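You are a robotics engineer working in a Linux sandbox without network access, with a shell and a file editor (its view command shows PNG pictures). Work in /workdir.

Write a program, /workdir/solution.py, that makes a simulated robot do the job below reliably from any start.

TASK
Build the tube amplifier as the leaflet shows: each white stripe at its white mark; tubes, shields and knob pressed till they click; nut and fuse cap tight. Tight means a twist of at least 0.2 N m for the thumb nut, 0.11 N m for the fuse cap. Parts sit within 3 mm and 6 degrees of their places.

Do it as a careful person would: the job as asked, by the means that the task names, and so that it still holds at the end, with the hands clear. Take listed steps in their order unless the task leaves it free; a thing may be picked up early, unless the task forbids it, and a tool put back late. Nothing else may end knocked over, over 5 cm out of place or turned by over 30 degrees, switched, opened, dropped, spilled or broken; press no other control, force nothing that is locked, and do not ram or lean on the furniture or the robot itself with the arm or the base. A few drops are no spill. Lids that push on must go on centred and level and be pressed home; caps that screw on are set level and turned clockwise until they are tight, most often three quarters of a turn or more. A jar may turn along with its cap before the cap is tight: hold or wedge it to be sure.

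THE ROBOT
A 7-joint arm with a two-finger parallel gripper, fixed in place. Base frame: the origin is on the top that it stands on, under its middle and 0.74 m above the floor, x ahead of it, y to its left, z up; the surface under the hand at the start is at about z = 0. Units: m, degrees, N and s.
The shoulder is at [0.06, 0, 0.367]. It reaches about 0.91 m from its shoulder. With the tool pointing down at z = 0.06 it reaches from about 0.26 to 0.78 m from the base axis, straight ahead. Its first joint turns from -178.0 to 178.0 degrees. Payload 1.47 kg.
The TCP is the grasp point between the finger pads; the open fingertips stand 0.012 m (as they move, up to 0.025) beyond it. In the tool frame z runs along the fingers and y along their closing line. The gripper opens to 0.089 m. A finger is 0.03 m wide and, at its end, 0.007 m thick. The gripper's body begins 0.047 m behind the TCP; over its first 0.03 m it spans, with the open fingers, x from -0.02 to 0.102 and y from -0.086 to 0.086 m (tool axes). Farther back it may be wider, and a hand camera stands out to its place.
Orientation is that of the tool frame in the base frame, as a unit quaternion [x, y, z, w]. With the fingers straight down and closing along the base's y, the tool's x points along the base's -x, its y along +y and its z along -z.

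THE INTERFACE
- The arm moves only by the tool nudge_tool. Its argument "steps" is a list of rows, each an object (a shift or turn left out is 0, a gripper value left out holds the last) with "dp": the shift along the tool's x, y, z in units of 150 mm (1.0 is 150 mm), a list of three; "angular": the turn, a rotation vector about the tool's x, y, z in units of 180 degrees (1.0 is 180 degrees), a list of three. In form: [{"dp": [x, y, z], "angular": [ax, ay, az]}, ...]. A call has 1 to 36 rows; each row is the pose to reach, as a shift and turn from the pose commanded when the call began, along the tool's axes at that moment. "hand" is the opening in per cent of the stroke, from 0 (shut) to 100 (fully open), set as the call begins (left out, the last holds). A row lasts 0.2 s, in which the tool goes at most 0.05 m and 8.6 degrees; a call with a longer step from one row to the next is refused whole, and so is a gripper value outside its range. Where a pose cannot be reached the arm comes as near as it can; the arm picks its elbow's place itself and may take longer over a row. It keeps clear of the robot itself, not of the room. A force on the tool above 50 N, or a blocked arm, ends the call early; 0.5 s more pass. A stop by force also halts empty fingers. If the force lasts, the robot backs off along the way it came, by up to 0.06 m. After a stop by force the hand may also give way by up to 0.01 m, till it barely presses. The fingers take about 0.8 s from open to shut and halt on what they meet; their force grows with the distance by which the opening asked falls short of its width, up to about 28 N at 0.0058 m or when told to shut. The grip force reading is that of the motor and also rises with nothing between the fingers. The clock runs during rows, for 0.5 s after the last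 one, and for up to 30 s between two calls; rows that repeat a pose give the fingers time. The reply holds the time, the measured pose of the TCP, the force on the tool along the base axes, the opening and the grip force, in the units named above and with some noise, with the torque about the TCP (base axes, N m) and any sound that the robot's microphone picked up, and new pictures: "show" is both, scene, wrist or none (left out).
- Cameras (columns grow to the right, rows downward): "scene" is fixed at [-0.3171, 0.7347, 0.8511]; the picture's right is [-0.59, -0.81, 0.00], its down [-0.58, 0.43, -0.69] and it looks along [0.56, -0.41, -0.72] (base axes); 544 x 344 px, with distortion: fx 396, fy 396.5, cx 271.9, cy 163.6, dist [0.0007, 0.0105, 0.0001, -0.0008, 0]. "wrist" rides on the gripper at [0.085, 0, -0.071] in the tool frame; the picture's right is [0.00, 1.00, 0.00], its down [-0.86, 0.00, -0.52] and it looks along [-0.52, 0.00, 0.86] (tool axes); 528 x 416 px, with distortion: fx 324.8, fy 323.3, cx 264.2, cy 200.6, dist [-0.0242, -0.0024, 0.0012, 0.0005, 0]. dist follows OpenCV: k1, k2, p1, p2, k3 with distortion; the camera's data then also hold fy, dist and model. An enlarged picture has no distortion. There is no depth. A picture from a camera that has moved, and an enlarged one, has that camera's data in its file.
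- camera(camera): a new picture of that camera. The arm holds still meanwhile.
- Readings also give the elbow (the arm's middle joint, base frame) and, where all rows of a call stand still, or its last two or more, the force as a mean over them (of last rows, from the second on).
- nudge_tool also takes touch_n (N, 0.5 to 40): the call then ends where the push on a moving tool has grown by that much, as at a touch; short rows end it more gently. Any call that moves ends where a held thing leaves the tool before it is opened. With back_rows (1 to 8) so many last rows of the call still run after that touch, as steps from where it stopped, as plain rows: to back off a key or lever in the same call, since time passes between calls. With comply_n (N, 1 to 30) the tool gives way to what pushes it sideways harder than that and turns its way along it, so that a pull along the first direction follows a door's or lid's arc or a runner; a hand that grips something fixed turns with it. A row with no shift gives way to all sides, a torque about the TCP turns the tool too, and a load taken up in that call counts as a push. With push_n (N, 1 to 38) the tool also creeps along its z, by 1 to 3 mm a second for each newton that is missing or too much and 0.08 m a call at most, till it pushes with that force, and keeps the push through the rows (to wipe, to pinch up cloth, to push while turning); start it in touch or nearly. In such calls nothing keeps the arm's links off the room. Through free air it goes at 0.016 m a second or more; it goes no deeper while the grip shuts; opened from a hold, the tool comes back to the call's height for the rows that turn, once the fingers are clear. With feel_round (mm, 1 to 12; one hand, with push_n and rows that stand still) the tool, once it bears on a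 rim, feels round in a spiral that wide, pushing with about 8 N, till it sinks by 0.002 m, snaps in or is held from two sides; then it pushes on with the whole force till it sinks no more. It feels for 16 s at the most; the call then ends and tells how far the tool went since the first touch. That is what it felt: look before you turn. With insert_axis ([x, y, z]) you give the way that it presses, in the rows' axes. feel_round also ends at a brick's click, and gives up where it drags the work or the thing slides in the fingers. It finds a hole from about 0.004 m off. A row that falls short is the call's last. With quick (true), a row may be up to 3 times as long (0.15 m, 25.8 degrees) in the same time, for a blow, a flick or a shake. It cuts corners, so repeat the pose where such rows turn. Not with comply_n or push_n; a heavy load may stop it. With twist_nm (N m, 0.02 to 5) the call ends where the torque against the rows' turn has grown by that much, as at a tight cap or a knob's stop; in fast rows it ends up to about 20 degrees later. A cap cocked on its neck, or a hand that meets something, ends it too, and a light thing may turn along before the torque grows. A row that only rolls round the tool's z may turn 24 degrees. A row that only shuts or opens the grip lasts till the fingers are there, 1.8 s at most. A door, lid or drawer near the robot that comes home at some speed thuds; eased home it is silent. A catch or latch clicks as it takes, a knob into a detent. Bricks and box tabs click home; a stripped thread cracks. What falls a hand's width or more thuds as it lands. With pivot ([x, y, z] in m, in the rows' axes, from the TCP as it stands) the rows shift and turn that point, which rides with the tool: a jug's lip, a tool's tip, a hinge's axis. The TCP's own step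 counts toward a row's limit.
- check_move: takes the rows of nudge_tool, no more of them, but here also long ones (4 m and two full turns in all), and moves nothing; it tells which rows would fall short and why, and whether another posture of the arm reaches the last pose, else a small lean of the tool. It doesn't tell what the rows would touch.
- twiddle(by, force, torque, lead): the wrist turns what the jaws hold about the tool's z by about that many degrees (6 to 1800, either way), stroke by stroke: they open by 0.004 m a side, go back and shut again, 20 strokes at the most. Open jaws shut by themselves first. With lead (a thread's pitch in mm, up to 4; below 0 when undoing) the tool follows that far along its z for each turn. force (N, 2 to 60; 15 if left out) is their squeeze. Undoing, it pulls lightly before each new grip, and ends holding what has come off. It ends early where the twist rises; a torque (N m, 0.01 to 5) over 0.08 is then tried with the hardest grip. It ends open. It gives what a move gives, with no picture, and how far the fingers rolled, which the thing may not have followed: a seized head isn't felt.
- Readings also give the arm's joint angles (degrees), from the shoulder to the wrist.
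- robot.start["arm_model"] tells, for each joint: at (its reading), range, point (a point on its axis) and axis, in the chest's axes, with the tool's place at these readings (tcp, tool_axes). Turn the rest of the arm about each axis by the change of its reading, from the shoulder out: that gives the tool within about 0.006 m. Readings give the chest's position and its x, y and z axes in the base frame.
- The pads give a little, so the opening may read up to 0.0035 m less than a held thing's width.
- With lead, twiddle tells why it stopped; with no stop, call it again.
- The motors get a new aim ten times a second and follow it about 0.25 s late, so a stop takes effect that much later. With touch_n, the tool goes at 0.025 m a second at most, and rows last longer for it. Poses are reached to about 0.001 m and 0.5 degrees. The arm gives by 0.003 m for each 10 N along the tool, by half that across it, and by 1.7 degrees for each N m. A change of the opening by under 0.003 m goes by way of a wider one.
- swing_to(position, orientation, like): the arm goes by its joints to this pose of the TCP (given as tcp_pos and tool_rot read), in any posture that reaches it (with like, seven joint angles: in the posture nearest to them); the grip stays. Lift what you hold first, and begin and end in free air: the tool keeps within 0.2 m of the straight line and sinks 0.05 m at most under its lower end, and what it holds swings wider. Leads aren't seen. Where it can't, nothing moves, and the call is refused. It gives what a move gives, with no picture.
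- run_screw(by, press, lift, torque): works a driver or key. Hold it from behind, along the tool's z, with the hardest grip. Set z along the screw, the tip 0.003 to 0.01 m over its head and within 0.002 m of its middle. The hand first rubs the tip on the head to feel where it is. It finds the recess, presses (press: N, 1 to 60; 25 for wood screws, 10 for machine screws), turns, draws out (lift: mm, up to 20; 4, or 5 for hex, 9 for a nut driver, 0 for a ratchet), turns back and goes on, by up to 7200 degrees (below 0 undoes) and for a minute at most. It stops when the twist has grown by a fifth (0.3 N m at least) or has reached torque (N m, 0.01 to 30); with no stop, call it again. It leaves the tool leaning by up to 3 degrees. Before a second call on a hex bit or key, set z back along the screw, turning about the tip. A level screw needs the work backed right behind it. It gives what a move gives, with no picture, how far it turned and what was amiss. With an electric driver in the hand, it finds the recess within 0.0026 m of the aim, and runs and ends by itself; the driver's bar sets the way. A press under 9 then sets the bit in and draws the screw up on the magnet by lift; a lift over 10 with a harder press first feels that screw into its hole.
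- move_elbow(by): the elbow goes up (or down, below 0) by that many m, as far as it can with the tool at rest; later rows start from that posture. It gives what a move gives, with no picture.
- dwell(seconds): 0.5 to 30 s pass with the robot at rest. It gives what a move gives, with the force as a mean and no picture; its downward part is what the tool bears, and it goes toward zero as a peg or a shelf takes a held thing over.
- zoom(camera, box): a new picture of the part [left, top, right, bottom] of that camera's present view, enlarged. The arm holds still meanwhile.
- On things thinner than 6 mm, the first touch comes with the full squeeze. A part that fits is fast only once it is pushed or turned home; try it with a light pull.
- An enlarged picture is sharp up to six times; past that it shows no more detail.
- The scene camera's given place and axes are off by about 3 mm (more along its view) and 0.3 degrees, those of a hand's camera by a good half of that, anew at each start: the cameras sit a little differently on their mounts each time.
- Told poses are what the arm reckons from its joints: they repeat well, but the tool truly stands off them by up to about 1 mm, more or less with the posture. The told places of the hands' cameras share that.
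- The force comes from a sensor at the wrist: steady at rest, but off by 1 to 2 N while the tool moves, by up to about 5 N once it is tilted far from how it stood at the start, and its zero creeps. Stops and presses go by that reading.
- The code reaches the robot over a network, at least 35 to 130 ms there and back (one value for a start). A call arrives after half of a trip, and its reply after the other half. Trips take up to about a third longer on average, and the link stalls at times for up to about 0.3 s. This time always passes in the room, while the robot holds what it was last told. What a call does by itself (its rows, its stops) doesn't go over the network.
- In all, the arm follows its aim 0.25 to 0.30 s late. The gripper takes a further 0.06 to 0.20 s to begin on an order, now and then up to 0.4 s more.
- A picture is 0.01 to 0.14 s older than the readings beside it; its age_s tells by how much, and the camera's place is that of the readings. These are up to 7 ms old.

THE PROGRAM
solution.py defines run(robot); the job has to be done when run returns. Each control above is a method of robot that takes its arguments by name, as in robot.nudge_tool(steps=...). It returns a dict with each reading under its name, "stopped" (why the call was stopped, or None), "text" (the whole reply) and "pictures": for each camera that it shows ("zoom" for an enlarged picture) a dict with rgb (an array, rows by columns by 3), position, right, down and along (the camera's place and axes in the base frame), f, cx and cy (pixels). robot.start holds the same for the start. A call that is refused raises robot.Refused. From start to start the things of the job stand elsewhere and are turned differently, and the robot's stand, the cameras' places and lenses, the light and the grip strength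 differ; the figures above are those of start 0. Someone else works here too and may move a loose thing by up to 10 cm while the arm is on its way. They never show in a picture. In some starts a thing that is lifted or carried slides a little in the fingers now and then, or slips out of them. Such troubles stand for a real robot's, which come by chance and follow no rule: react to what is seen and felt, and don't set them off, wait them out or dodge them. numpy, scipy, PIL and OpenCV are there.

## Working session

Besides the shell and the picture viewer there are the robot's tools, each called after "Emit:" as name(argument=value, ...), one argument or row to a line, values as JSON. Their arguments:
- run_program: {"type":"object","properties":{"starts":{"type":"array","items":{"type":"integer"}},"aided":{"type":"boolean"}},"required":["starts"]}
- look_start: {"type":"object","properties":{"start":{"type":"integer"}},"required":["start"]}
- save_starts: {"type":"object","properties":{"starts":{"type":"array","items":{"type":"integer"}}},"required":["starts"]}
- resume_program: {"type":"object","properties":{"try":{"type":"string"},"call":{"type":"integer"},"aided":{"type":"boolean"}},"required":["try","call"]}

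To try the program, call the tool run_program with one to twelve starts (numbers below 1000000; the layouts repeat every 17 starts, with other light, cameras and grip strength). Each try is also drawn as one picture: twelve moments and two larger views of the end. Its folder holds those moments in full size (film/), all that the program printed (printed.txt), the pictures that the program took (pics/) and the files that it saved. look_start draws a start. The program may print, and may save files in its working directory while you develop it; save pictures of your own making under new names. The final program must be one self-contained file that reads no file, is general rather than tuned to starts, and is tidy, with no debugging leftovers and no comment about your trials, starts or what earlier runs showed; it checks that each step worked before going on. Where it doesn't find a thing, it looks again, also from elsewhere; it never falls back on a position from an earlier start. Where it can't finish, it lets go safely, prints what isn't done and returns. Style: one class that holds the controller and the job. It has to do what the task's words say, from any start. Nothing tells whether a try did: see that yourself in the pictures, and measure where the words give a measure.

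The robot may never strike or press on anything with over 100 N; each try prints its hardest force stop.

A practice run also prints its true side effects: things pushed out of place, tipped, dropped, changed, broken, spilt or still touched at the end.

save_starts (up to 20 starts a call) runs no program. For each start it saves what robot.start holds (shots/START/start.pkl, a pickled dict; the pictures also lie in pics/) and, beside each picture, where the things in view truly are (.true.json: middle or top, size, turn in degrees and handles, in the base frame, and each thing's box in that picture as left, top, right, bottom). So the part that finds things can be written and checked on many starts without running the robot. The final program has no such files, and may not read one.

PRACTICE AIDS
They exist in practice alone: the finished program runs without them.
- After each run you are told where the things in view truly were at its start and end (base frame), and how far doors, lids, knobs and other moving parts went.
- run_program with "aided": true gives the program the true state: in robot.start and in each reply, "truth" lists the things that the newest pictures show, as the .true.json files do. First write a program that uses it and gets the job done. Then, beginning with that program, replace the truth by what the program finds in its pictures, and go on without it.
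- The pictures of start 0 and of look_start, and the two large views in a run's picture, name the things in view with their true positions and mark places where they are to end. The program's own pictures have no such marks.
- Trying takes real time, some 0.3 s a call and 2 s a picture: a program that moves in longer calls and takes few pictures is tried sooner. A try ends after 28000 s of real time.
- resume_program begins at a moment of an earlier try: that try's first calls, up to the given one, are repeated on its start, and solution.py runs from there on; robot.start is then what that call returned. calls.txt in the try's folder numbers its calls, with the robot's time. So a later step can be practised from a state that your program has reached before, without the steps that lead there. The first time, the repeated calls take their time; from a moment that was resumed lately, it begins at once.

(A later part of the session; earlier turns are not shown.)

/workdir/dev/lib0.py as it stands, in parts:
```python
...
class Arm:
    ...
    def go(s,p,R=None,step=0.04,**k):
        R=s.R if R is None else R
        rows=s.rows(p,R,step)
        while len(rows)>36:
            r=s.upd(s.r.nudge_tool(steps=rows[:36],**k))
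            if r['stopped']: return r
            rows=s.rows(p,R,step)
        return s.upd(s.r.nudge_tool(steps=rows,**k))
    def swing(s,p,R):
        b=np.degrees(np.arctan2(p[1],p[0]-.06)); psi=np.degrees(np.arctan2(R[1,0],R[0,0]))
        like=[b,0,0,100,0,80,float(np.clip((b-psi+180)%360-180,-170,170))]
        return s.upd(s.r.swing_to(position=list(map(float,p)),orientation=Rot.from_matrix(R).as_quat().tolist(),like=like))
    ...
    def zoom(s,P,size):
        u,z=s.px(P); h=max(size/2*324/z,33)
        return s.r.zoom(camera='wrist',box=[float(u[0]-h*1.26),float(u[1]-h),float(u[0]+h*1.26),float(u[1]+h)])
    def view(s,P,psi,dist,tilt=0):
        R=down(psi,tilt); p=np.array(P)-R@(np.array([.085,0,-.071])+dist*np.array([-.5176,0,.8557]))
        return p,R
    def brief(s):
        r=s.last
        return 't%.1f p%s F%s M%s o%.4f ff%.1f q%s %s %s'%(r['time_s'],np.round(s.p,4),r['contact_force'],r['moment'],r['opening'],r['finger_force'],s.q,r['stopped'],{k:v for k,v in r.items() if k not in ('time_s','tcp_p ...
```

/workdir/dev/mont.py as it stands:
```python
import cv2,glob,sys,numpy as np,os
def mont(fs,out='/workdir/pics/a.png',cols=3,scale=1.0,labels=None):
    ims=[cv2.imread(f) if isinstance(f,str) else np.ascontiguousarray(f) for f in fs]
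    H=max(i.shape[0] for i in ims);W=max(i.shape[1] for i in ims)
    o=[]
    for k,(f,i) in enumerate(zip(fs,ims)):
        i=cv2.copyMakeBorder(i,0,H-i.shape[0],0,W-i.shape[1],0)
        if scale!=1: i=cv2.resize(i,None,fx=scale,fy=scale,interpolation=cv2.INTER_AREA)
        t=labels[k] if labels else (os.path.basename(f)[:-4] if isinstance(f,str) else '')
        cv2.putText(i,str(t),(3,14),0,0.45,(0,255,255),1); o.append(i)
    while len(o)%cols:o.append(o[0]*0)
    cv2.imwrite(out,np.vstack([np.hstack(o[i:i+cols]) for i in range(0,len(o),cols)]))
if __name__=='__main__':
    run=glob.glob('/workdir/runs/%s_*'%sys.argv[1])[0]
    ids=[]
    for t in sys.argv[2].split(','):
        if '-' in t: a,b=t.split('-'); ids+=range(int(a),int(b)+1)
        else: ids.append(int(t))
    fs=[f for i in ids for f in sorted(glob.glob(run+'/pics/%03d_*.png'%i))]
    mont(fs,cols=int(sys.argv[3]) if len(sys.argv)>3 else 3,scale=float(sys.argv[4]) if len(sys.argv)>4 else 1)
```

Emit:
run_program(
  starts=[5],
  aided=true,
)

```text
start 5: the program ran to its end; ended at 55 s after 54 calls; force stops 0; side effects: none; picture: runs/003_start5/film.png
truly, at the start (base frame, m): amplifier chassis middle [0.325, -0.098, 0.06], turned -126.0 degrees; transformer cover middle [0.142, -0.408, 0.029], turned -19.0 degrees; tall vacuum tube middle [0.74, 0.167, 0.017], turned 111.0 degrees; tall vacuum tube middle [0.332, 0.144, 0.017], turned -38.0 degrees; short vacuum tube middle [0.592, 0.077, 0.042], turned -127.0 degrees; short vacuum tube middle [0.403, 0.285, 0.037], turned -19.0 degrees; tube shield middle [0.719, 0.204, 0.039], turned -2.0 degrees; tube shield middle [0.641, 0.263, 0.039], turned 148.0 degrees; thumb nut middle [0.219, 0.007, 0.007], turned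 134.0 degrees; fuse cap middle [0.159, -0.246, 0.013], turned -90.0 degrees; amplifier knob middle [0.263, -0.343, 0.009], turned 68.0 degrees; leaflet middle [0.554, -0.216, 0.133], turned -133.0 degrees; tube holder middle [0.607, 0.124, 0.009], turned -152.0 degrees
truly, at the end (base frame, m): amplifier chassis middle [0.325, -0.098, 0.06], turned -126.0 degrees; transformer cover middle [0.142, -0.408, 0.029], turned -19.0 degrees; tall vacuum tube middle [0.74, 0.167, 0.017], turned 111.0 degrees; tall vacuum tube middle [0.332, 0.144, 0.017], turned -38.0 degrees; short vacuum tube middle [0.592, 0.077, 0.042], turned -127.0 degrees; short vacuum tube middle [0.403, 0.285, 0.037], turned -19.0 degrees; tube shield middle [0.719, 0.204, 0.039], turned -2.0 degrees; tube shield middle [0.641, 0.263, 0.039], turned 148.0 degrees; thumb nut middle [0.219, 0.007, 0.007], turned 134.0 degrees; fuse cap middle [0.159, -0.246, 0.013], turned -90.0 degrees; amplifier knob middle [0.263, -0.343, 0.009], turned 68.0 degrees; leaflet middle [0.554, -0.216, 0.133], turned -133.0 degrees; tube holder middle [0.607, 0.124, 0.009], turned -152.0 degrees; fuse block middle [0.071, -0.159, 0.007], turned -166.0 degrees
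-22.  -24.4   4.8 131.8   2.   72.3 161.8] None {"joints allow a turn about the tool's z of": [20.0, -360.0]}
t7.7 p[ 0.4245 -0.0952  0.3278] F[-0.3, 0.1, 0.4] M[-0.01, -0.03, 0.01] o0.0888 ff0.0 q[  31.8  -37.6  -36.7  147.9  -43.4   55.4 -115.8] None {}
t13.9 p[0.3516 0.1441 0.1174] F[0.1, 0.1, 0.1] M[-0.01, 0.02, 0.0] o0.0888 ff0.1 q[-40.9   3.1  65.4 158.4  -8.6  20.6  32.2] None {"joints allow a turn about the tool's z of": [140.0, -250.0]}
t20.2 p[0.3321 0.1626 0.1179] F[-0.1, 0.2, 0.2] M[-0.04, -0.02, 0.0] o0.0888 ff0.0 q[113.8  -1.6 -84.  160.1  -4.4  20.4 -56.1] None {"joints allow a turn about the tool's z of": [280.0, -160.0]}
t25.3 p[0.4587 0.2655 0.1432] F[0.2, 0.0, 0.2] M[0.0, 0.0, 0.0] o0.0888 ff0.0 q[ 31.3  24.5  -2.1 115.9  15.6  50.8  37.3] None {"joints allow a turn about the tool's z of": [160.0, -260.0]}
t30.7 p[0.6514 0.3203 0.1446] F[0.5, 0.4, 0.1] M[-0.06, 0.08, -0.02] o0.0888 ff0.1 q[ 38.6  66.9 -16.   43.4   3.5  80.2 -50. ] None {"joints allow a turn about the tool's z of": [230.0, -130.0]}
t35.3 p[0.6209 0.1608 0.1527] F[0.2, 0.1, 0.4] M[-0.02, 0.03, 0.0] o0.0888 ff0.1 q[ 15.7  33.9   0.4 100.   -0.8  46.2 -53. ] None {"joints allow a turn about the tool's z of": [260.0, -150.0]}
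t40.8 p[ 0.2635 -0.3619  0.1087] F[-0.3, 0.0, -0.2] M[0.01, -0.02, 0.01] o0.0888 ff0.0 q[-51.5  15.5  -8.5 140.3   5.7  24.6  25.2] None {"joints allow a turn about the tool's z of": [190.0, -250.0]}
t44.8 p[ 0.141  -0.4362  0.1469] F[-0.1, 0.1, -0.2] M[-0.01, -0.01, 0.01] o0.0888 ff0.1 q[-74.9  13.2  -4.5 134.1   2.1  32.8   8.9] None {"joints allow a turn about the tool's z of": [210.0, -230.0]}
t49.4 p[ 0.1935 -0.2868  0.1446] F[-0.1, 0.3, -0.1] M[-0.03, -0.02, 0.0] o0.0888 ff0.0 q[ -1.6 -14.6 -68.8 158.6 -27.7  30.2  24.6] None {"joints allow a turn about the tool's z of": [160.0, -230.0]}
it found no way there; nothing moved
t55.0 p[ 0.3809 -0.0205  0.2736] F[0.1, -0.1, -0.3] M[0.02, 0.02, 0.0] o0.0888 ff0.1 q[ 36.2 -32.3 -37.9 149.8 -22.4  58.6 -38.9] None {"joints allow a turn about the tool's z of": [280.0, -170.0]}
time_s: 55.0
tcp_pos: [0.3809, -0.0205, 0.2736]
tool_rot: [0.891, 0.453, 0.002, -0.001]
contact_force: [0.1, -0.1, -0.3]
moment: [0.02, 0.02, 0.0]
opening: 0.0888
finger_force: 0.1
joint angles: [36.2, -32.3, -37.9, 149.8, -22.4, 58.6, -38.9]
elbow: [-0.019, -0.0979, 0.6369]
joints allow a turn about the tool's z of: [280.0, -170.0]
chest position: [0.0, -0.0001, 0.367]
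chest axes: [[1.0, 0.0, 0.0], [0.0, 1.0, 0.0], [0.0, 0.0, 1.0]]
```

```bash
cd /workdir; head -c 600 runs/003_start5/printed.txt; ls runs/003_start5/pics | grep png | tr '\n' ' '; python3 dev/mont.py 003 1-9; cp pics/a.png pics/b.png;  python3 dev/mont.py 003 11,13,15,17,19,21,22,23,24
```

```text
[{'name': 'amplifier chassis', 'centre': [0.325, -0.098, 0.06], 'size': [0.294, 0.164, 0.119], 'yaw': -126.0, 'tilt': 0, 'foot_top_z': [0.0, 0.119]}, {'name': 'transformer cover', 'centre': [0.142, -0.408, 0.029], 'size': [0.056, 0.07, 0.058], 'yaw': -19.0, 'tilt': 0, 'foot_top_z': [0.0, 0.058]}, {'name': 'tall vacuum tube', 'centre': [0.74, 0.167, 0.017], 'size': [0.036, 0.036, 0.101], 'yaw': 111.0, 'tilt': 90, 'foot_top_z': [-0.005, 0.039]}, {'name': 'tall vacuum tube', 'centre': [0.332, 0.144, 0.017], 'size': [0.036, 0.036, 0.101], 'yaw': -38.0, 'tilt': 90, 'foot_top_z': [-0.005, 0.039]}, {000_scene.png 000_wrist.png 004_wrist.png 005_zoom.png 006_zoom.png 007_zoom.png 008_zoom.png 013_wrist.png 014_zoom.png 019_wrist.png 020_zoom.png 025_wrist.png 026_zoom.png 031_wrist.png 032_zoom.png 036_wrist.png 037_zoom.png 042_wrist.png 043_zoom.png 048_wrist.png 049_zoom.png 054_wrist.png 055_zoom.png 062_wrist.png 063_zoom.png 
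```

View /workdir/pics/b.png

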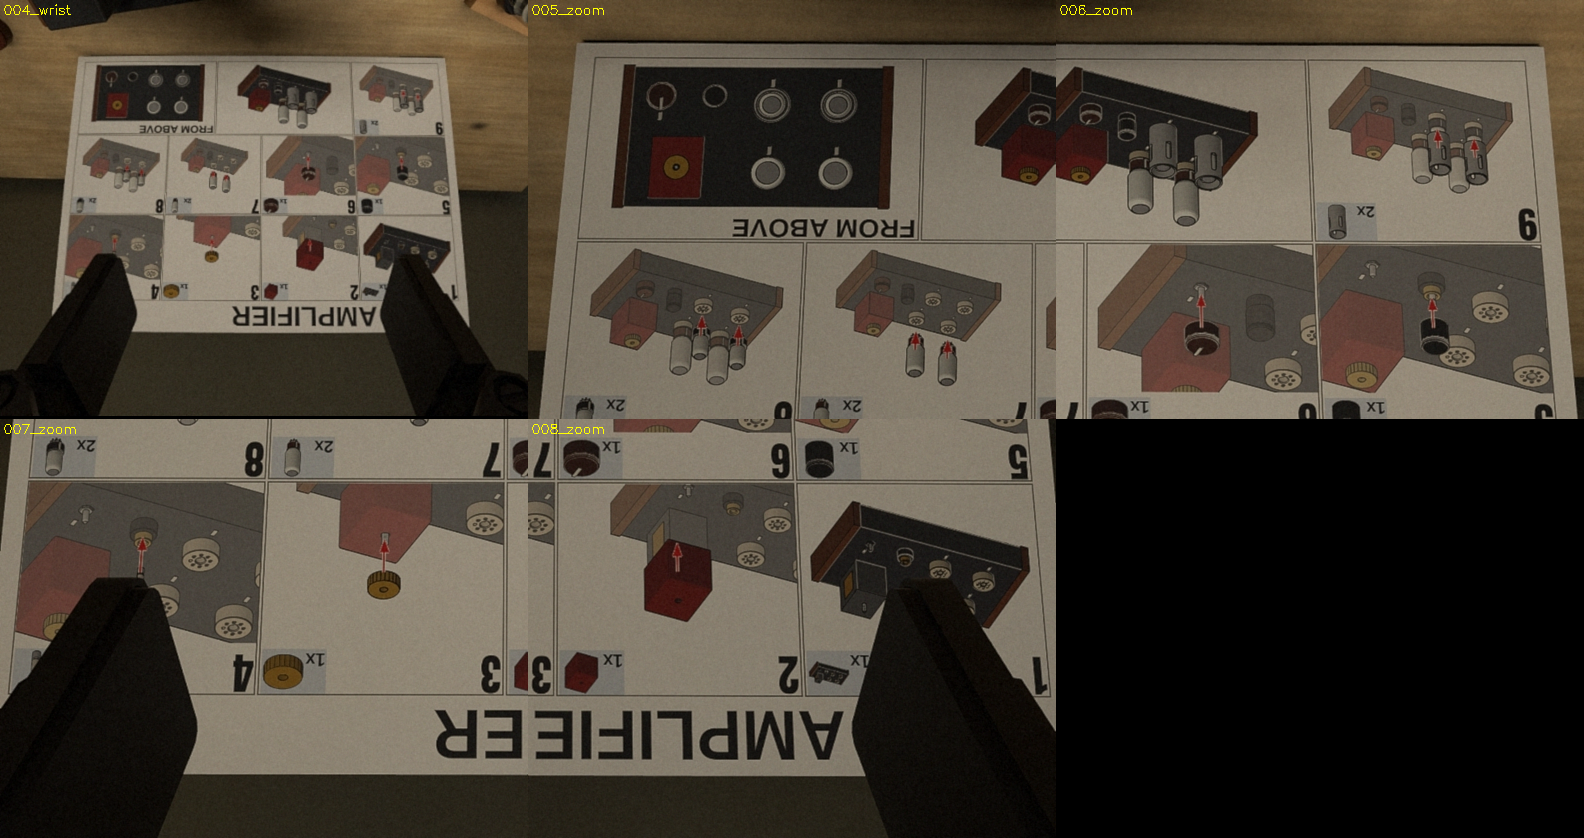

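View /workdir/pics/a.png

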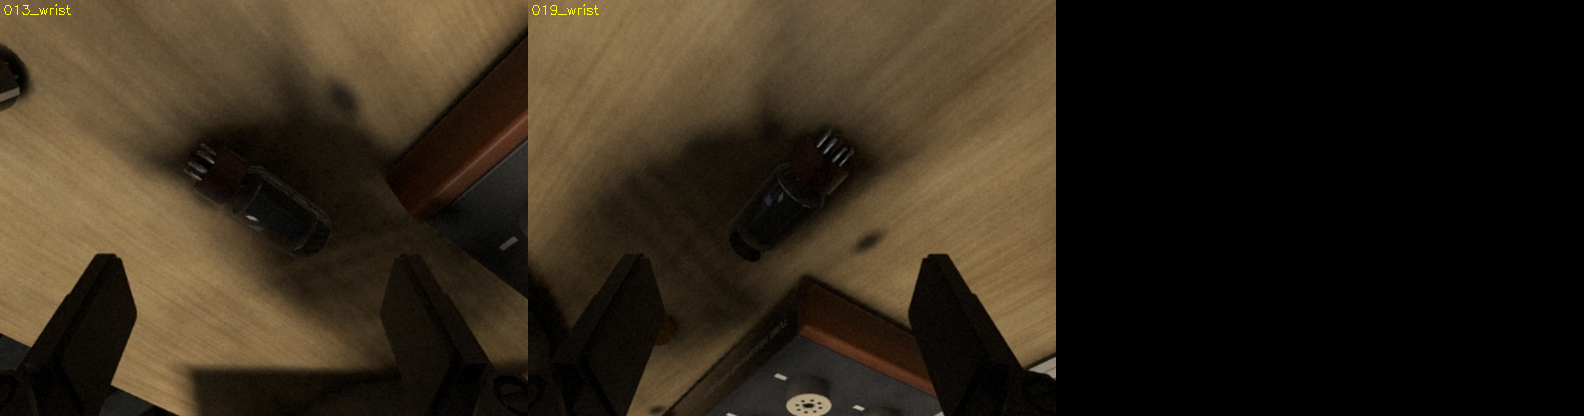

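```bash
cd /workdir; sed -i 's|        if scale!=1:|        if GAM!=1: i=(255*(i/255.)**GAM).astype(np.uint8)\n        if scale!=1:|; s|^def mont|GAM=float(os.environ.get("G",1))\ndef mont|' dev/mont.py; G=0.6 python3 dev/mont.py 003 14,20,26,32,37,43,49,55,63
```

```text
(no output)
```

View /workdir/pics/a.png

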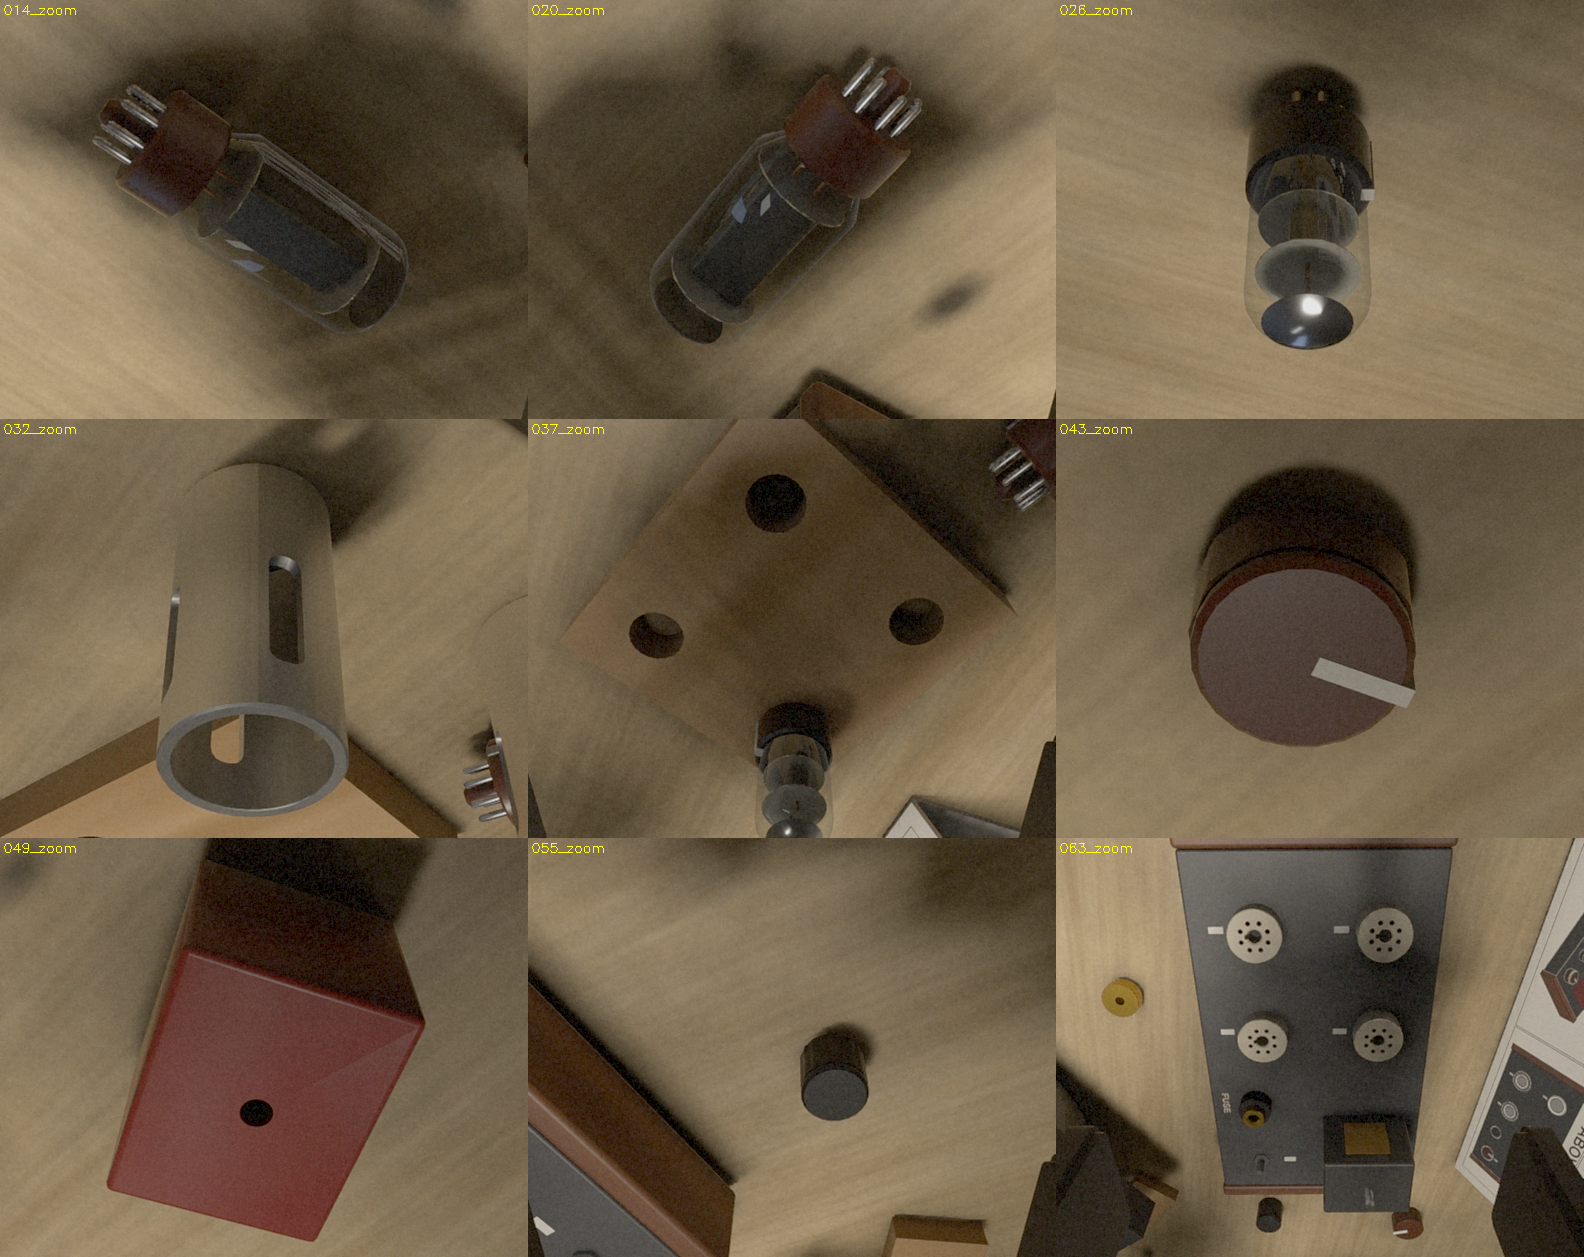

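```bash
cd /workdir; cat > dev/cam.py <<'EOF'
import numpy as np, json, cv2, glob, pickle
def load(f):
    d=json.load(open(f[:-4]+'.json')); d={k:(np.array(v) if isinstance(v,list) else v) for k,v in d.items()}
    d['rgb']=cv2.imread(f)[...,::-1].copy(); return d
def pic(run,i):
    return load(sorted(glob.glob('/workdir/runs/%03d_*/pics/%03d_*.png'%(run,i)))[-1])
def proj(c,P):
    d=np.asarray(P,float)-c['position']; z=d@c['along']; x=d@c['right']/z; y=d@c['down']/z
    if 'dist' in c:
        k1,k2,p1,p2,k3=c['dist']; r2=x*x+y*y; g=1+k1*r2+k2*r2*r2
        x,y=x*g+2*p1*x*y+p2*(r2+2*x*x), y*g+p1*(r2+2*y*y)+2*p2*x*y
    return np.stack([c['cx']+c['f']*x,c['cy']+c.get('fy',c['f'])*y],-1)
def ray(c,uv):
    uv=np.asarray(uv,float).reshape(-1,1,2)
    K=np.array([[c['f'],0,c['cx']],[0,c.get('fy',c['f']),c['cy']],[0,0,1]])
    n=cv2.undistortPoints(uv,K,np.array(c.get('dist',np.zeros(5)),float)).reshape(-1,2)
    return n[:,:1]*c['right']+n[:,1:]*c['down']+c['along']
def back(c,uv,z):
    d=ray(c,uv); return c['position']+d*((z-c['position'][2])/d[:,2:])
def ortho(c,z,x0,x1,y0,y1,res):
    X,Y=np.meshgrid(np.arange(x0,x1,res),np.arange(y1,y0,-res))
    u=proj(c,np.stack([X,Y,X*0+z],-1)).astype(np.float32)
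    return cv2.remap(c['rgb'],u[...,0],u[...,1],cv2.INTER_LINEAR)
def start(s): return pickle.load(open(f'/workdir/shots/{s}/start.pkl','rb'))
EOF
python3 -c "
import sys; sys.path.insert(0,'dev')
from cam import *; from mont import mont
ims=[]
for s in [0,1,2,5,9,10,13,15]:
    c=start(s)['pictures']['scene']
    o=ortho(c,0.1,-.25,.25,-.25,.25,.00125); o=(255*(o/255.)**.5).astype(np.uint8)
    for k in range(0,400,40): o[k,::4]=(0,255,0); o[::4,k]=(0,255,0)
    ims.append(o[...,::-1])
mont(ims,cols=4,labels=[0,1,2,5,9,10,13,15])
for s in [0,1,5]: print(start(s)['arm_model'])
"
```

```text
{'at': [52.85, -5.43, 5.93, 124.36, 0.61, 60.96, -121.51], 'range': [[-175.0, 175.0], [-116.0, 118.0], [-175.0, 175.0], [-3.0, 181.0], [-175.0, 175.0], [-95.0, 178.0], [-175.0, 175.0]], 'point': [[0.06, 0.0, 0.0], [0.06, 0.0, 0.0], [0.0433, -0.0221, 0.2917], [0.0703, 0.0226, 0.2967], [0.2461, 0.3104, 0.1986], [0.2461, 0.3104, 0.1986], [0.2859, 0.3752, 0.1017]], 'axis': [[0.0, 0.0, 1.0], [-0.797, 0.6039, 0.0], [-0.0572, -0.0754, 0.9955], [-0.8549, 0.5187, -0.0098], [0.4579, 0.7456, -0.4842], [-0.8523, 0.5231, -0.0005], [0.0011, 0.0009, -1.0]], 'slides': [False, False, False, False, False, False, False], 'tcp': [0.2861, 0.3754, -0.0481], 'tool_axes': [[-1.0, 0.0005, -0.0011], [0.0005, 1.0, 0.0009], [0.0011, 0.0009, -1.0]]}
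{'at': [-103.46, -53.75, 67.78, 125.96, 48.61, 84.21, 125.35], 'range': [[-175.0, 175.0], [-116.0, 118.0], [-175.0, 175.0], [-3.0, 181.0], [-175.0, 175.0], [-95.0, 178.0], [-175.0, 175.0]], 'point': [[0.06, 0.0, 0.0], [0.06, 0.0, 0.0], [0.115, 0.2298, 0.1733], [0.1596, 0.2071, 0.1893], [0.4073, -0.0412, 0.2059], [0.4073, -0.0412, 0.2059], [0.4514, -0.1032, 0.1089]], 'axis': [[0.0, 0.0, 1.0], [0.9725, -0.2328, 0.0], [0.1878, 0.7843, 0.5913], [0.4952, 0.4443, -0.7466], [0.5763, -0.811, -0.1004], [0.8151, 0.5793, -0.0003], [0.0, -0.0005, -1.0]], 'slides': [False, False, False, False, False, False, False], 'tcp': [0.4514, -0.1033, -0.0409], 'tool_axes': [[-1.0, -0.0009, 0.0], [-0.0009, 1.0, -0.0005], [0.0, -0.0005, -1.0]]}
{'at': [-26.04, -0.36, -0.31, 124.57, 0.03, 55.8, 153.67], 'range': [[-175.0, 175.0], [-116.0, 118.0], [-175.0, 175.0], [-3.0, 181.0], [-175.0, 175.0], [-95.0, 178.0], [-175.0, 175.0]], 'point': [[0.06, 0.0, 0.0], [0.06, 0.0, 0.0], [0.0583, 0.0008, 0.293], [0.1054, -0.0225, 0.2934], [0.3983, -0.1675, 0.1649], [0.3983, -0.1675, 0.1649], [0.4664, -0.2012, 0.0679]], 'axis': [[0.0, 0.0, 1.0], [0.4389, 0.8985, 0.0], [-0.0057, 0.0028, 1.0], [0.4437, 0.8962, 0.0], [0.7412, -0.367, -0.5622], [0.444, 0.896, 0.0004], [0.0001, 0.0005, -1.0]], 'slides': [False, False, False, False, False, False, False], 'tcp': [0.4664, -0.2011, -0.0819], 'tool_axes': [[-1.0, 0.0006, -0.0001], [0.0006, 1.0, 0.0005], [0.0001, 0.0005, -1.0]]}
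```

View /workdir/pics/a.png

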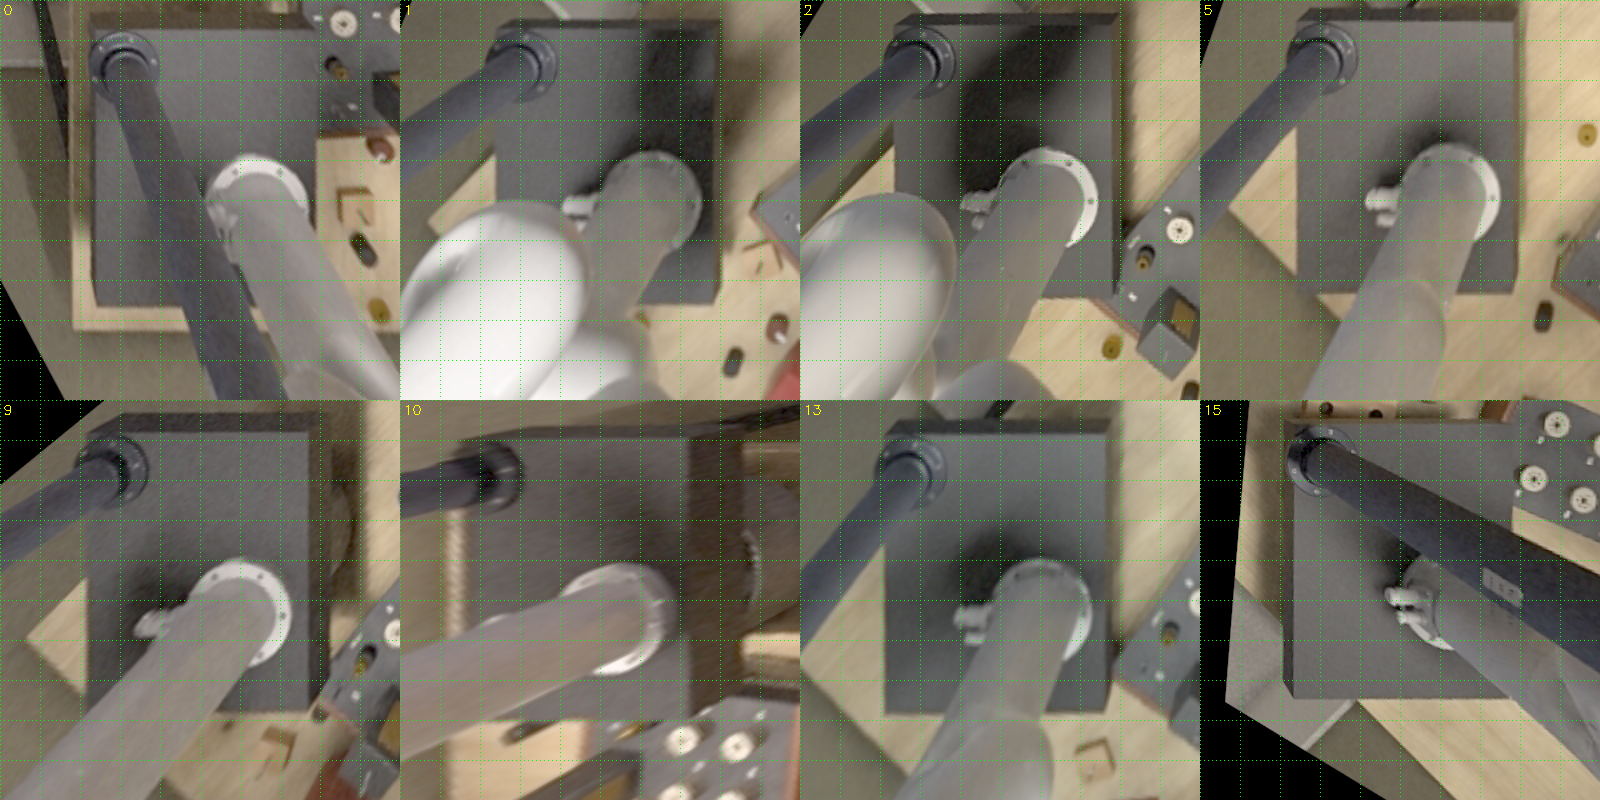

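```bash
cd /workdir; cat > dev/e2.py <<'EOF'
def run(robot):
    a=Arm(robot)
    C=np.array([0.344,-0.042,0]); yaw=-125
    Rc=Rot.from_euler('z',yaw,degrees=True).as_matrix()
    def c(x,y,z): return C+Rc@[x,y,z]
    def look(P,psi,dist,zs,tilt=0):
        p,R=a.view(P,psi,dist,tilt)
        try:
            a.go([a.p[0],a.p[1],max(a.p[2],0.24)])
            a.swing([p[0],p[1],max(p[2],0.24)],R); a.go(p,R); print(a.brief())
        except Exception as e: print(e); return
        a.pic()
        for Q,size in zs:
            try: a.zoom(Q,size)
            except Exception as e: print(e)
    a.go([0.35,-0.3,0.36])
    zs=[(c(-0.06,0,0.055),0.13),(c(0.08,-0.04,0.06),0.08),(c(0.09,0.035,0.08),0.11)]
    look(c(0,0,.05),55,0.27,zs)
    look(c(0,0,.05),-125,0.29,zs)
    look(c(0,0,.05),-35,0.27,zs,15)
    look(c(0,0,.05),10,0.27,zs,5)
    look(c(0,0,.05),55,0.25,zs,-30)
    look(c(0,0,.05),-125,0.32,zs,-25)
    F=[0.142,-0.273,0.015]
    look(F,-60,0.2,[(F,0.06),([0.176,-0.192,0.007],0.05)])
    look(F,-60,0.2,[(F,0.06),([0.176,-0.192,0.007],0.05)],-30)
    F=[0.095,-0.354,0.013]
    look(F,-70,0.2,[(F,0.05)],-30)
    F=[0.253,-0.237,0.009]
    look(F,-90,0.2,[(F,0.05)],-30)
    F=[0.465,0.277,0.037]
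    look(F,-57-90+180+90,0.2,[(F,0.09)],-30)
    F=[0.31,0.202,0.017]
    look(F,88,0.2,[(F,0.1)],30)
    look(F,88,0.2,[(F,0.1)],-20)
EOF
cat dev/lib0.py dev/e2.py > solution.py
```

```text
(no output)
```

Emit:
run_program(
  starts=[12],
  aided=true,
)

```text
start 12: the program ran to its end; ended at 67 s after 80 calls; force stops 0; side effects: none; picture: runs/004_start12/film.png
truly, at the start (base frame, m): amplifier chassis middle [0.344, -0.042, 0.06], turned -125.0 degrees; transformer cover middle [0.334, -0.385, 0.029], turned 40.0 degrees; tall vacuum tube middle [0.669, 0.077, 0.017], turned -44.0 degrees; tall vacuum tube middle [0.31, 0.202, 0.017], turned -2.0 degrees; short vacuum tube middle [0.511, 0.113, 0.042], turned -108.0 degrees; short vacuum tube middle [0.465, 0.277, 0.037], turned -57.0 degrees; tube shield middle [0.501, 0.332, 0.039], turned -113.0 degrees; tube shield middle [0.757, 0.123, 0.039], turned 12.0 degrees; thumb nut middle [0.176, -0.192, 0.007], turned 27.0 degrees; fuse cap middle [0.095, -0.354, 0.013], turned -90.0 degrees; amplifier knob middle [0.253, -0.237, 0.009], turned -67.0 degrees; leaflet middle [0.528, -0.186, 0.133], turned -136.0 degrees; fuse block middle [0.142, -0.273, 0.007], turned -114.0 degrees
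truly, at the end (base frame, m): amplifier chassis middle [0.344, -0.042, 0.06], turned -125.0 degrees; transformer cover middle [0.334, -0.385, 0.029], turned 40.0 degrees; fuse middle [0.142, -0.273, 0.016], turned -114.0 degrees; tall vacuum tube middle [0.669, 0.077, 0.017], turned -44.0 degrees; tall vacuum tube middle [0.31, 0.202, 0.017], turned -2.0 degrees; short vacuum tube middle [0.511, 0.113, 0.042], turned -108.0 degrees; short vacuum tube middle [0.465, 0.277, 0.037], turned -57.0 degrees; tube shield middle [0.501, 0.332, 0.039], turned -113.0 degrees; tube shield middle [0.757, 0.123, 0.039], turned 12.0 degrees; thumb nut middle [0.176, -0.192, 0.007], turned 27.0 degrees; fuse cap middle [0.095, -0.354, 0.013], turned -90.0 degrees; amplifier knob middle [0.253, -0.237, 0.009], turned -67.0 degrees; tube holder middle [0.509, 0.163, 0.009], turned -133.0 degrees
, -330.0]}
t17.4 p[ 0.3532 -0.0488  0.2193] F[0.2, 0.0, 0.0] M[0.0, 0.01, 0.01] o0.0888 ff0.1 q[ 49.3 -59.9 -58.8 165.5 -68.5  63.9  77.1] None {"joints allow a turn about the tool's z of": [170.0, -260.0]}
t22.5 p[ 0.3839 -0.0345  0.2144] F[-0.2, 0.0, 0.1] M[0.0, -0.04, 0.0] o0.0888 ff0.0 q[-58.8 -33.5  54.8 157.   41.3  46.6 -47.8] None {"joints allow a turn about the tool's z of": [240.0, -200.0]}
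t27.1 p[0.4064 0.0482 0.1513] F[-0.2, 0.0, 0.5] M[0.05, -0.05, 0.0] o0.0888 ff0.0 q[ 13.1  13.7   4.9 132.  -21.1  61.  -22.1] None {"joints allow a turn about the tool's z of": [200.0, -160.0]}
t32.0 p[ 0.2529 -0.1714  0.1998] F[0.3, 0.0, -0.1] M[0.01, 0.01, 0.03] o0.0888 ff0.0 q[-66.2 -21.5   8.  161.3  31.6  55.8  43.9] None {"joints allow a turn about the tool's z of": [140.0, -290.0]}
t36.8 p[ 0.1506 -0.2889  0.1151] F[0.2, 0.1, 0.1] M[-0.02, 0.01, 0.01] o0.0888 ff0.1 q[-10.3  -3.7 -64.7 162.7 -10.4  19.3  -5.3] None {"joints allow a turn about the tool's z of": [180.0, -210.0]}
t41.5 p[ 0.1739 -0.3306  0.0923] F[0.3, -0.5, -0.2] M[0.07, 0.01, -0.01] o0.0888 ff0.0 q[-68.1  25.9  -0.5 125.6  -4.7  58.5  -4.5] None {"joints allow a turn about the tool's z of": [230.0, -210.0]}
t45.5 p[ 0.1244 -0.4129  0.2318] F[0.7, 0.6, -0.6] M[-0.02, 0.05, 0.04] o0.0888 ff0.0 q[-77.7  20.5  -0.8 105.7  -4.5  83.6  -8. ] stopped in row 2: the arm was blocked; the commanded pose is now the measured one {"joints allow a turn about the tool's z of": [190.0, -170.0], 'the forearm leant on something, up to 46 N': '', 'stops so far': 2, 'stopped in row 2': 'the arm was blocked; the commanded pose is now the measured one'}
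t49.4 p[ 0.2533 -0.304   0.0863] F[0.0, -0.1, -0.1] M[0.01, -0.03, -0.01] o0.0888 ff0.2 q[-59.5  26.6  -4.8 126.   17.8  56.4  12. ] None {"joints allow a turn about the tool's z of": [190.0, -240.0], 'stops so far': 2}
t55.8 p[0.4304 0.3321 0.1146] F[-0.1, -0.4, 0.3] M[0.08, -0.05, 0.03] o0.0888 ff0.1 q[ 69.5  33.6 -18.8 112.7 -24.2  48.6 -51.8] None {"joints allow a turn about the tool's z of": [280.0, -130.0], 'stops so far': 2}
t61.1 p[0.3091 0.1679 0.1132] F[0.1, 0.3, 0.0] M[-0.04, -0.01, 0.01] o0.0888 ff0.1 q[   5.1   -0.9   20.8  163.4   84.6   26.8 -142.6] None {"joints allow a turn about the tool's z of": [310.0, -30.0], 'stops so far': 2}
t66.7 p[0.3118 0.253  0.1045] F[0.0, 0.4, 0.3] M[-0.03, -0.02, -0.01] o0.0888 ff0.2 q[ 51.6  16.2  -0.9 137.7 -16.9  43.6 -23.2] None {"joints allow a turn about the tool's z of": [250.0, -160.0], 'stops so far': 2}
```

```bash
cd /workdir; head -3 runs/004_start12/printed.txt | cut -c1-200; sed -n 50,72p runs/004_start12/calls.txt | cut -c1-200;  ls runs/004_start12/pics | grep png | tr '\n' ' '
```

```text
t6.8 p[0.3754 0.002  0.2102] F[0.2, -0.2, -0.3] M[0.02, 0.01, -0.02] o0.0888 ff0.1 q[ 35.4 -23.  -36.8 156.5 -19.5  44.2 -40.1] None {"joints allow a turn about the tool's z of": [230.0, -170.0]}
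t11.7 p[ 0.3059 -0.0942  0.2271] F[0.1, -0.3, -0.1] M[0.04, 0.0, 0.0] o0.0888 ff0.1 q[-76.7 -57.6  56.4 161.3  48.6  69.1  65. ] None {"joints allow a turn about the tool's z of": [130.0, -330.0]}
t17.4 p[ 0.3532 -0.0488  0.2193] F[0.2, 0.0, 0.0] M[0.0, 0.01, 0.01] o0.0888 ff0.1 q[ 49.3 -59.9 -58.8 165.5 -68.5  63.9  77.1] None {"joints allow a turn about the tool's z of": [170.0, -260.0]}
50 38.4 s nudge_tool
51 40.1 s swing_to
52 41.5 s nudge_tool
53 41.6 s camera
54 41.7 s zoom
55 41.8 s zoom
56 43.2 s nudge_tool
57 44.5 s swing_to
58 45.5 s nudge_tool
59 45.6 s camera
60 45.7 s zoom
61 46.5 s nudge_tool
62 48.0 s swing_to
63 49.4 s nudge_tool
64 49.5 s camera
65 49.6 s zoom
66 51.0 s nudge_tool
67 54.4 s swing_to
68 55.8 s nudge_tool
69 55.8 s camera
70 55.9 s zoom
71 57.3 s nudge_tool
72 59.7 s swing_to
000_scene.png 000_wrist.png 006_wrist.png 007_zoom.png 008_zoom.png 009_zoom.png 014_wrist.png 015_zoom.png 016_zoom.png 017_zoom.png 022_wrist.png 023_zoom.png 024_zoom.png 025_zoom.png 030_wrist.png 031_zoom.png 032_zoom.png 033_zoom.png 037_wrist.png 038_zoom.png 039_zoom.png 040_zoom.png 045_wrist.png 046_zoom.png 047_zoom.png 048_zoom.png 053_wrist.png 054_zoom.png 055_zoom.png 060_wrist.png 061_zoom.png 062_zoom.png 066_wrist.png 067_zoom.png 072_wrist.png 073_zoom.png 078_wrist.png 079_zoom.png 084_wrist.png 085_zoom.png 090_wrist.png 091_zoom.png 
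```

View /workdir/runs/004_start12/film.png

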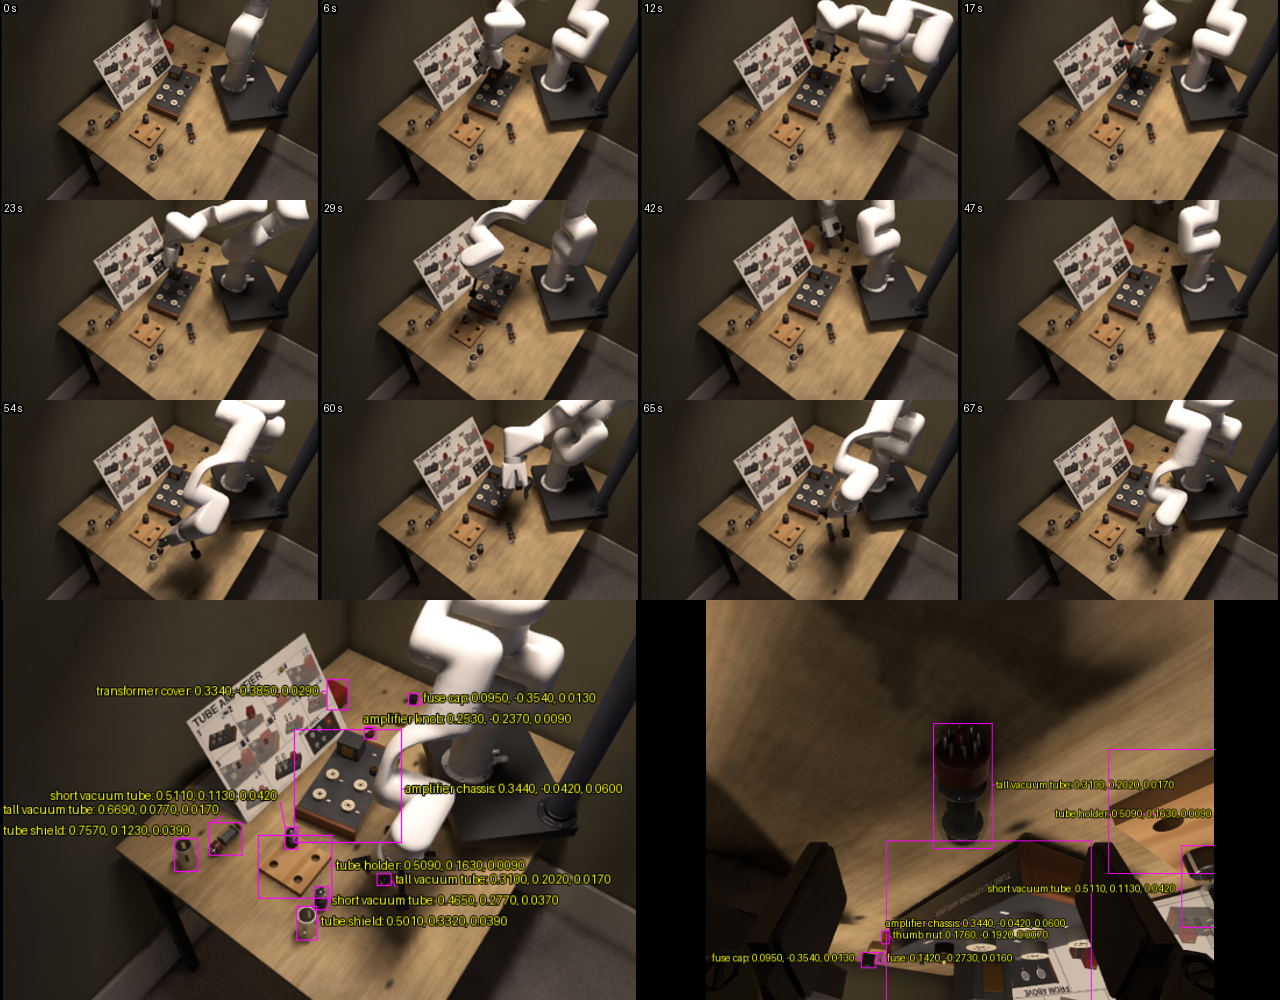

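```bash
cd /workdir; cat > dev/truth.py <<'EOF'
import json, numpy as np
def truth(s):
    o={}
    for f in ('scene','wrist'):
        for t in json.load(open(f'/workdir/shots/{s}/pics/000_{f}.true.json'))['things']:
            o[(t['name'],tuple(t['centre']))]=t
    return list(o.values())
EOF
python3 -c "
import sys; sys.path.insert(0,'dev')
from cam import *; from mont import mont; from truth import truth
ims=[];L=[]
for s in range(17):
    c=start(s)['pictures']['scene']
    o=ortho(c,0.0,-.5,1.0,-.75,.85,.005); o=(255*(o/255.)**.6).astype(np.uint8)
    for k in range(0,320,50): o[k+20:k+21,::4]=(0,255,0); o[::4,k:k+1]=(0,255,0)
    for t in truth(s):
        x,y,_=t['centre']; cv2.circle(o,(int((x+.5)/.005),int((.85-y)/.005)),2,(255,0,255),-1)
    cv2.circle(o,(112,170),5,(0,255,255),1)
    ims.append(o[...,::-1]);L.append(s)
mont(ims,cols=6,labels=L)
"
```

```text
(no output)
```

View /workdir/pics/a.png

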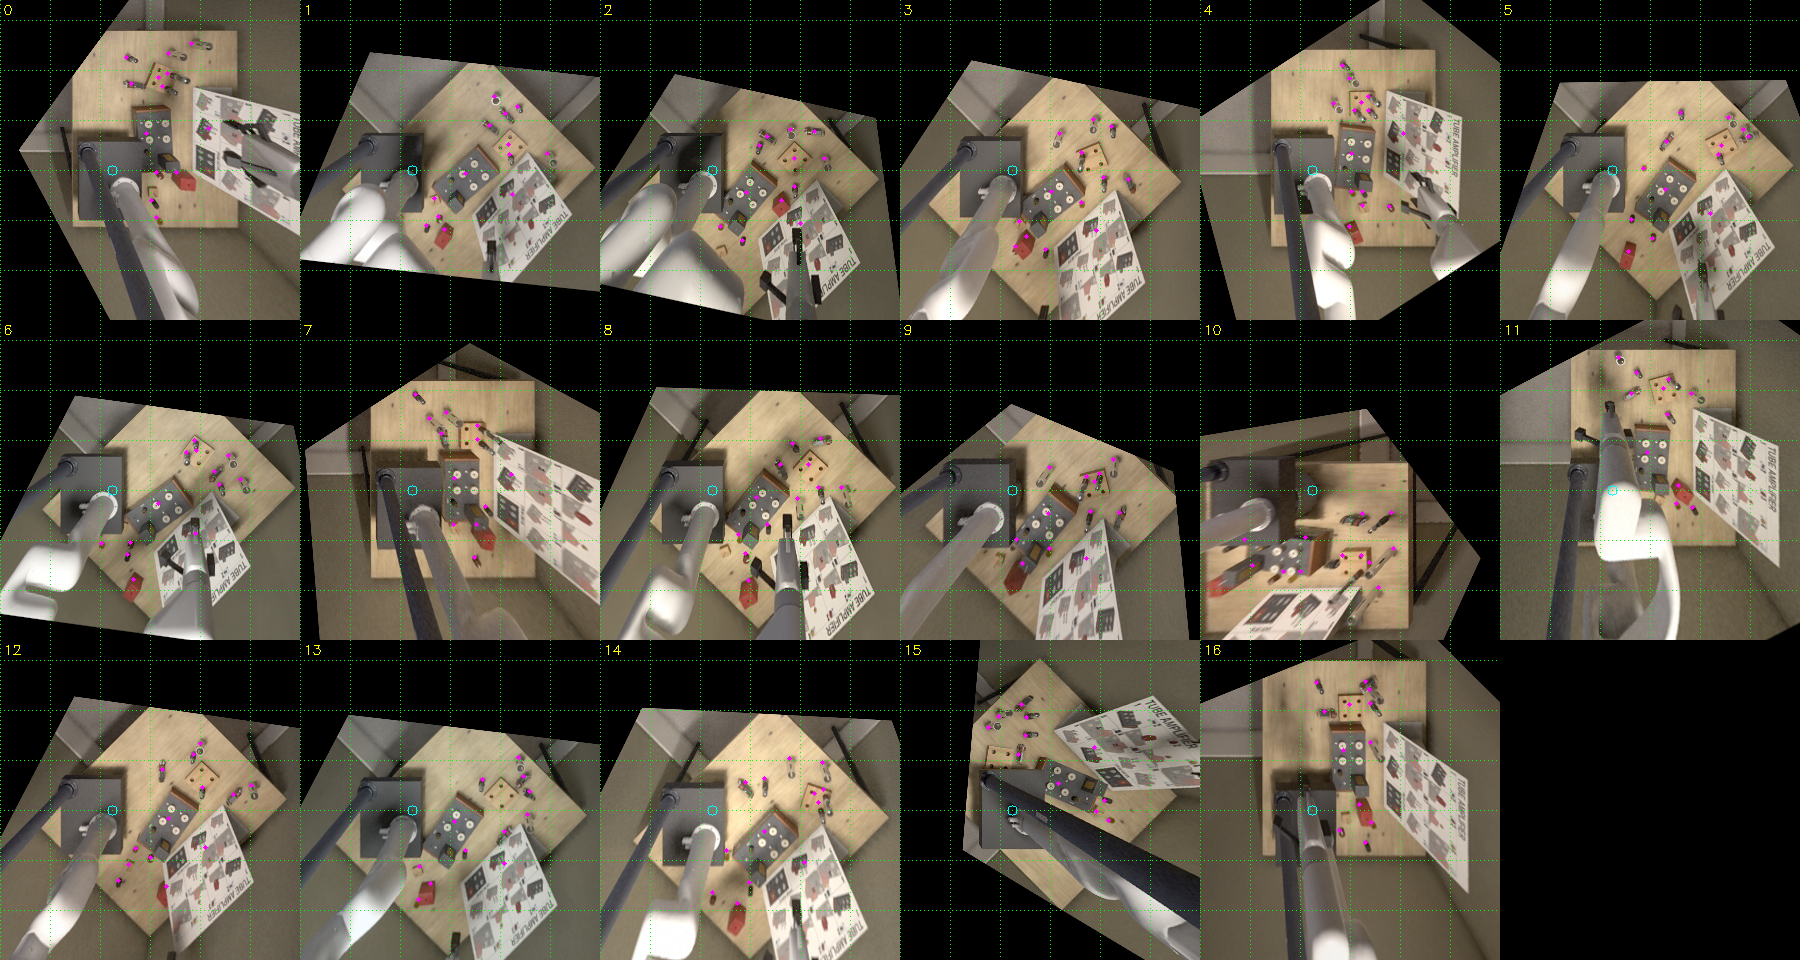

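```bash
cd /workdir; G=0.6 python3 dev/mont.py 004 7,8,9,15,16,17,38,39,40; cp pics/a.png pics/b.png; G=0.6 python3 dev/mont.py 004 54,55,61,62,73,79,85,47,48
```

```text
(no output)
```

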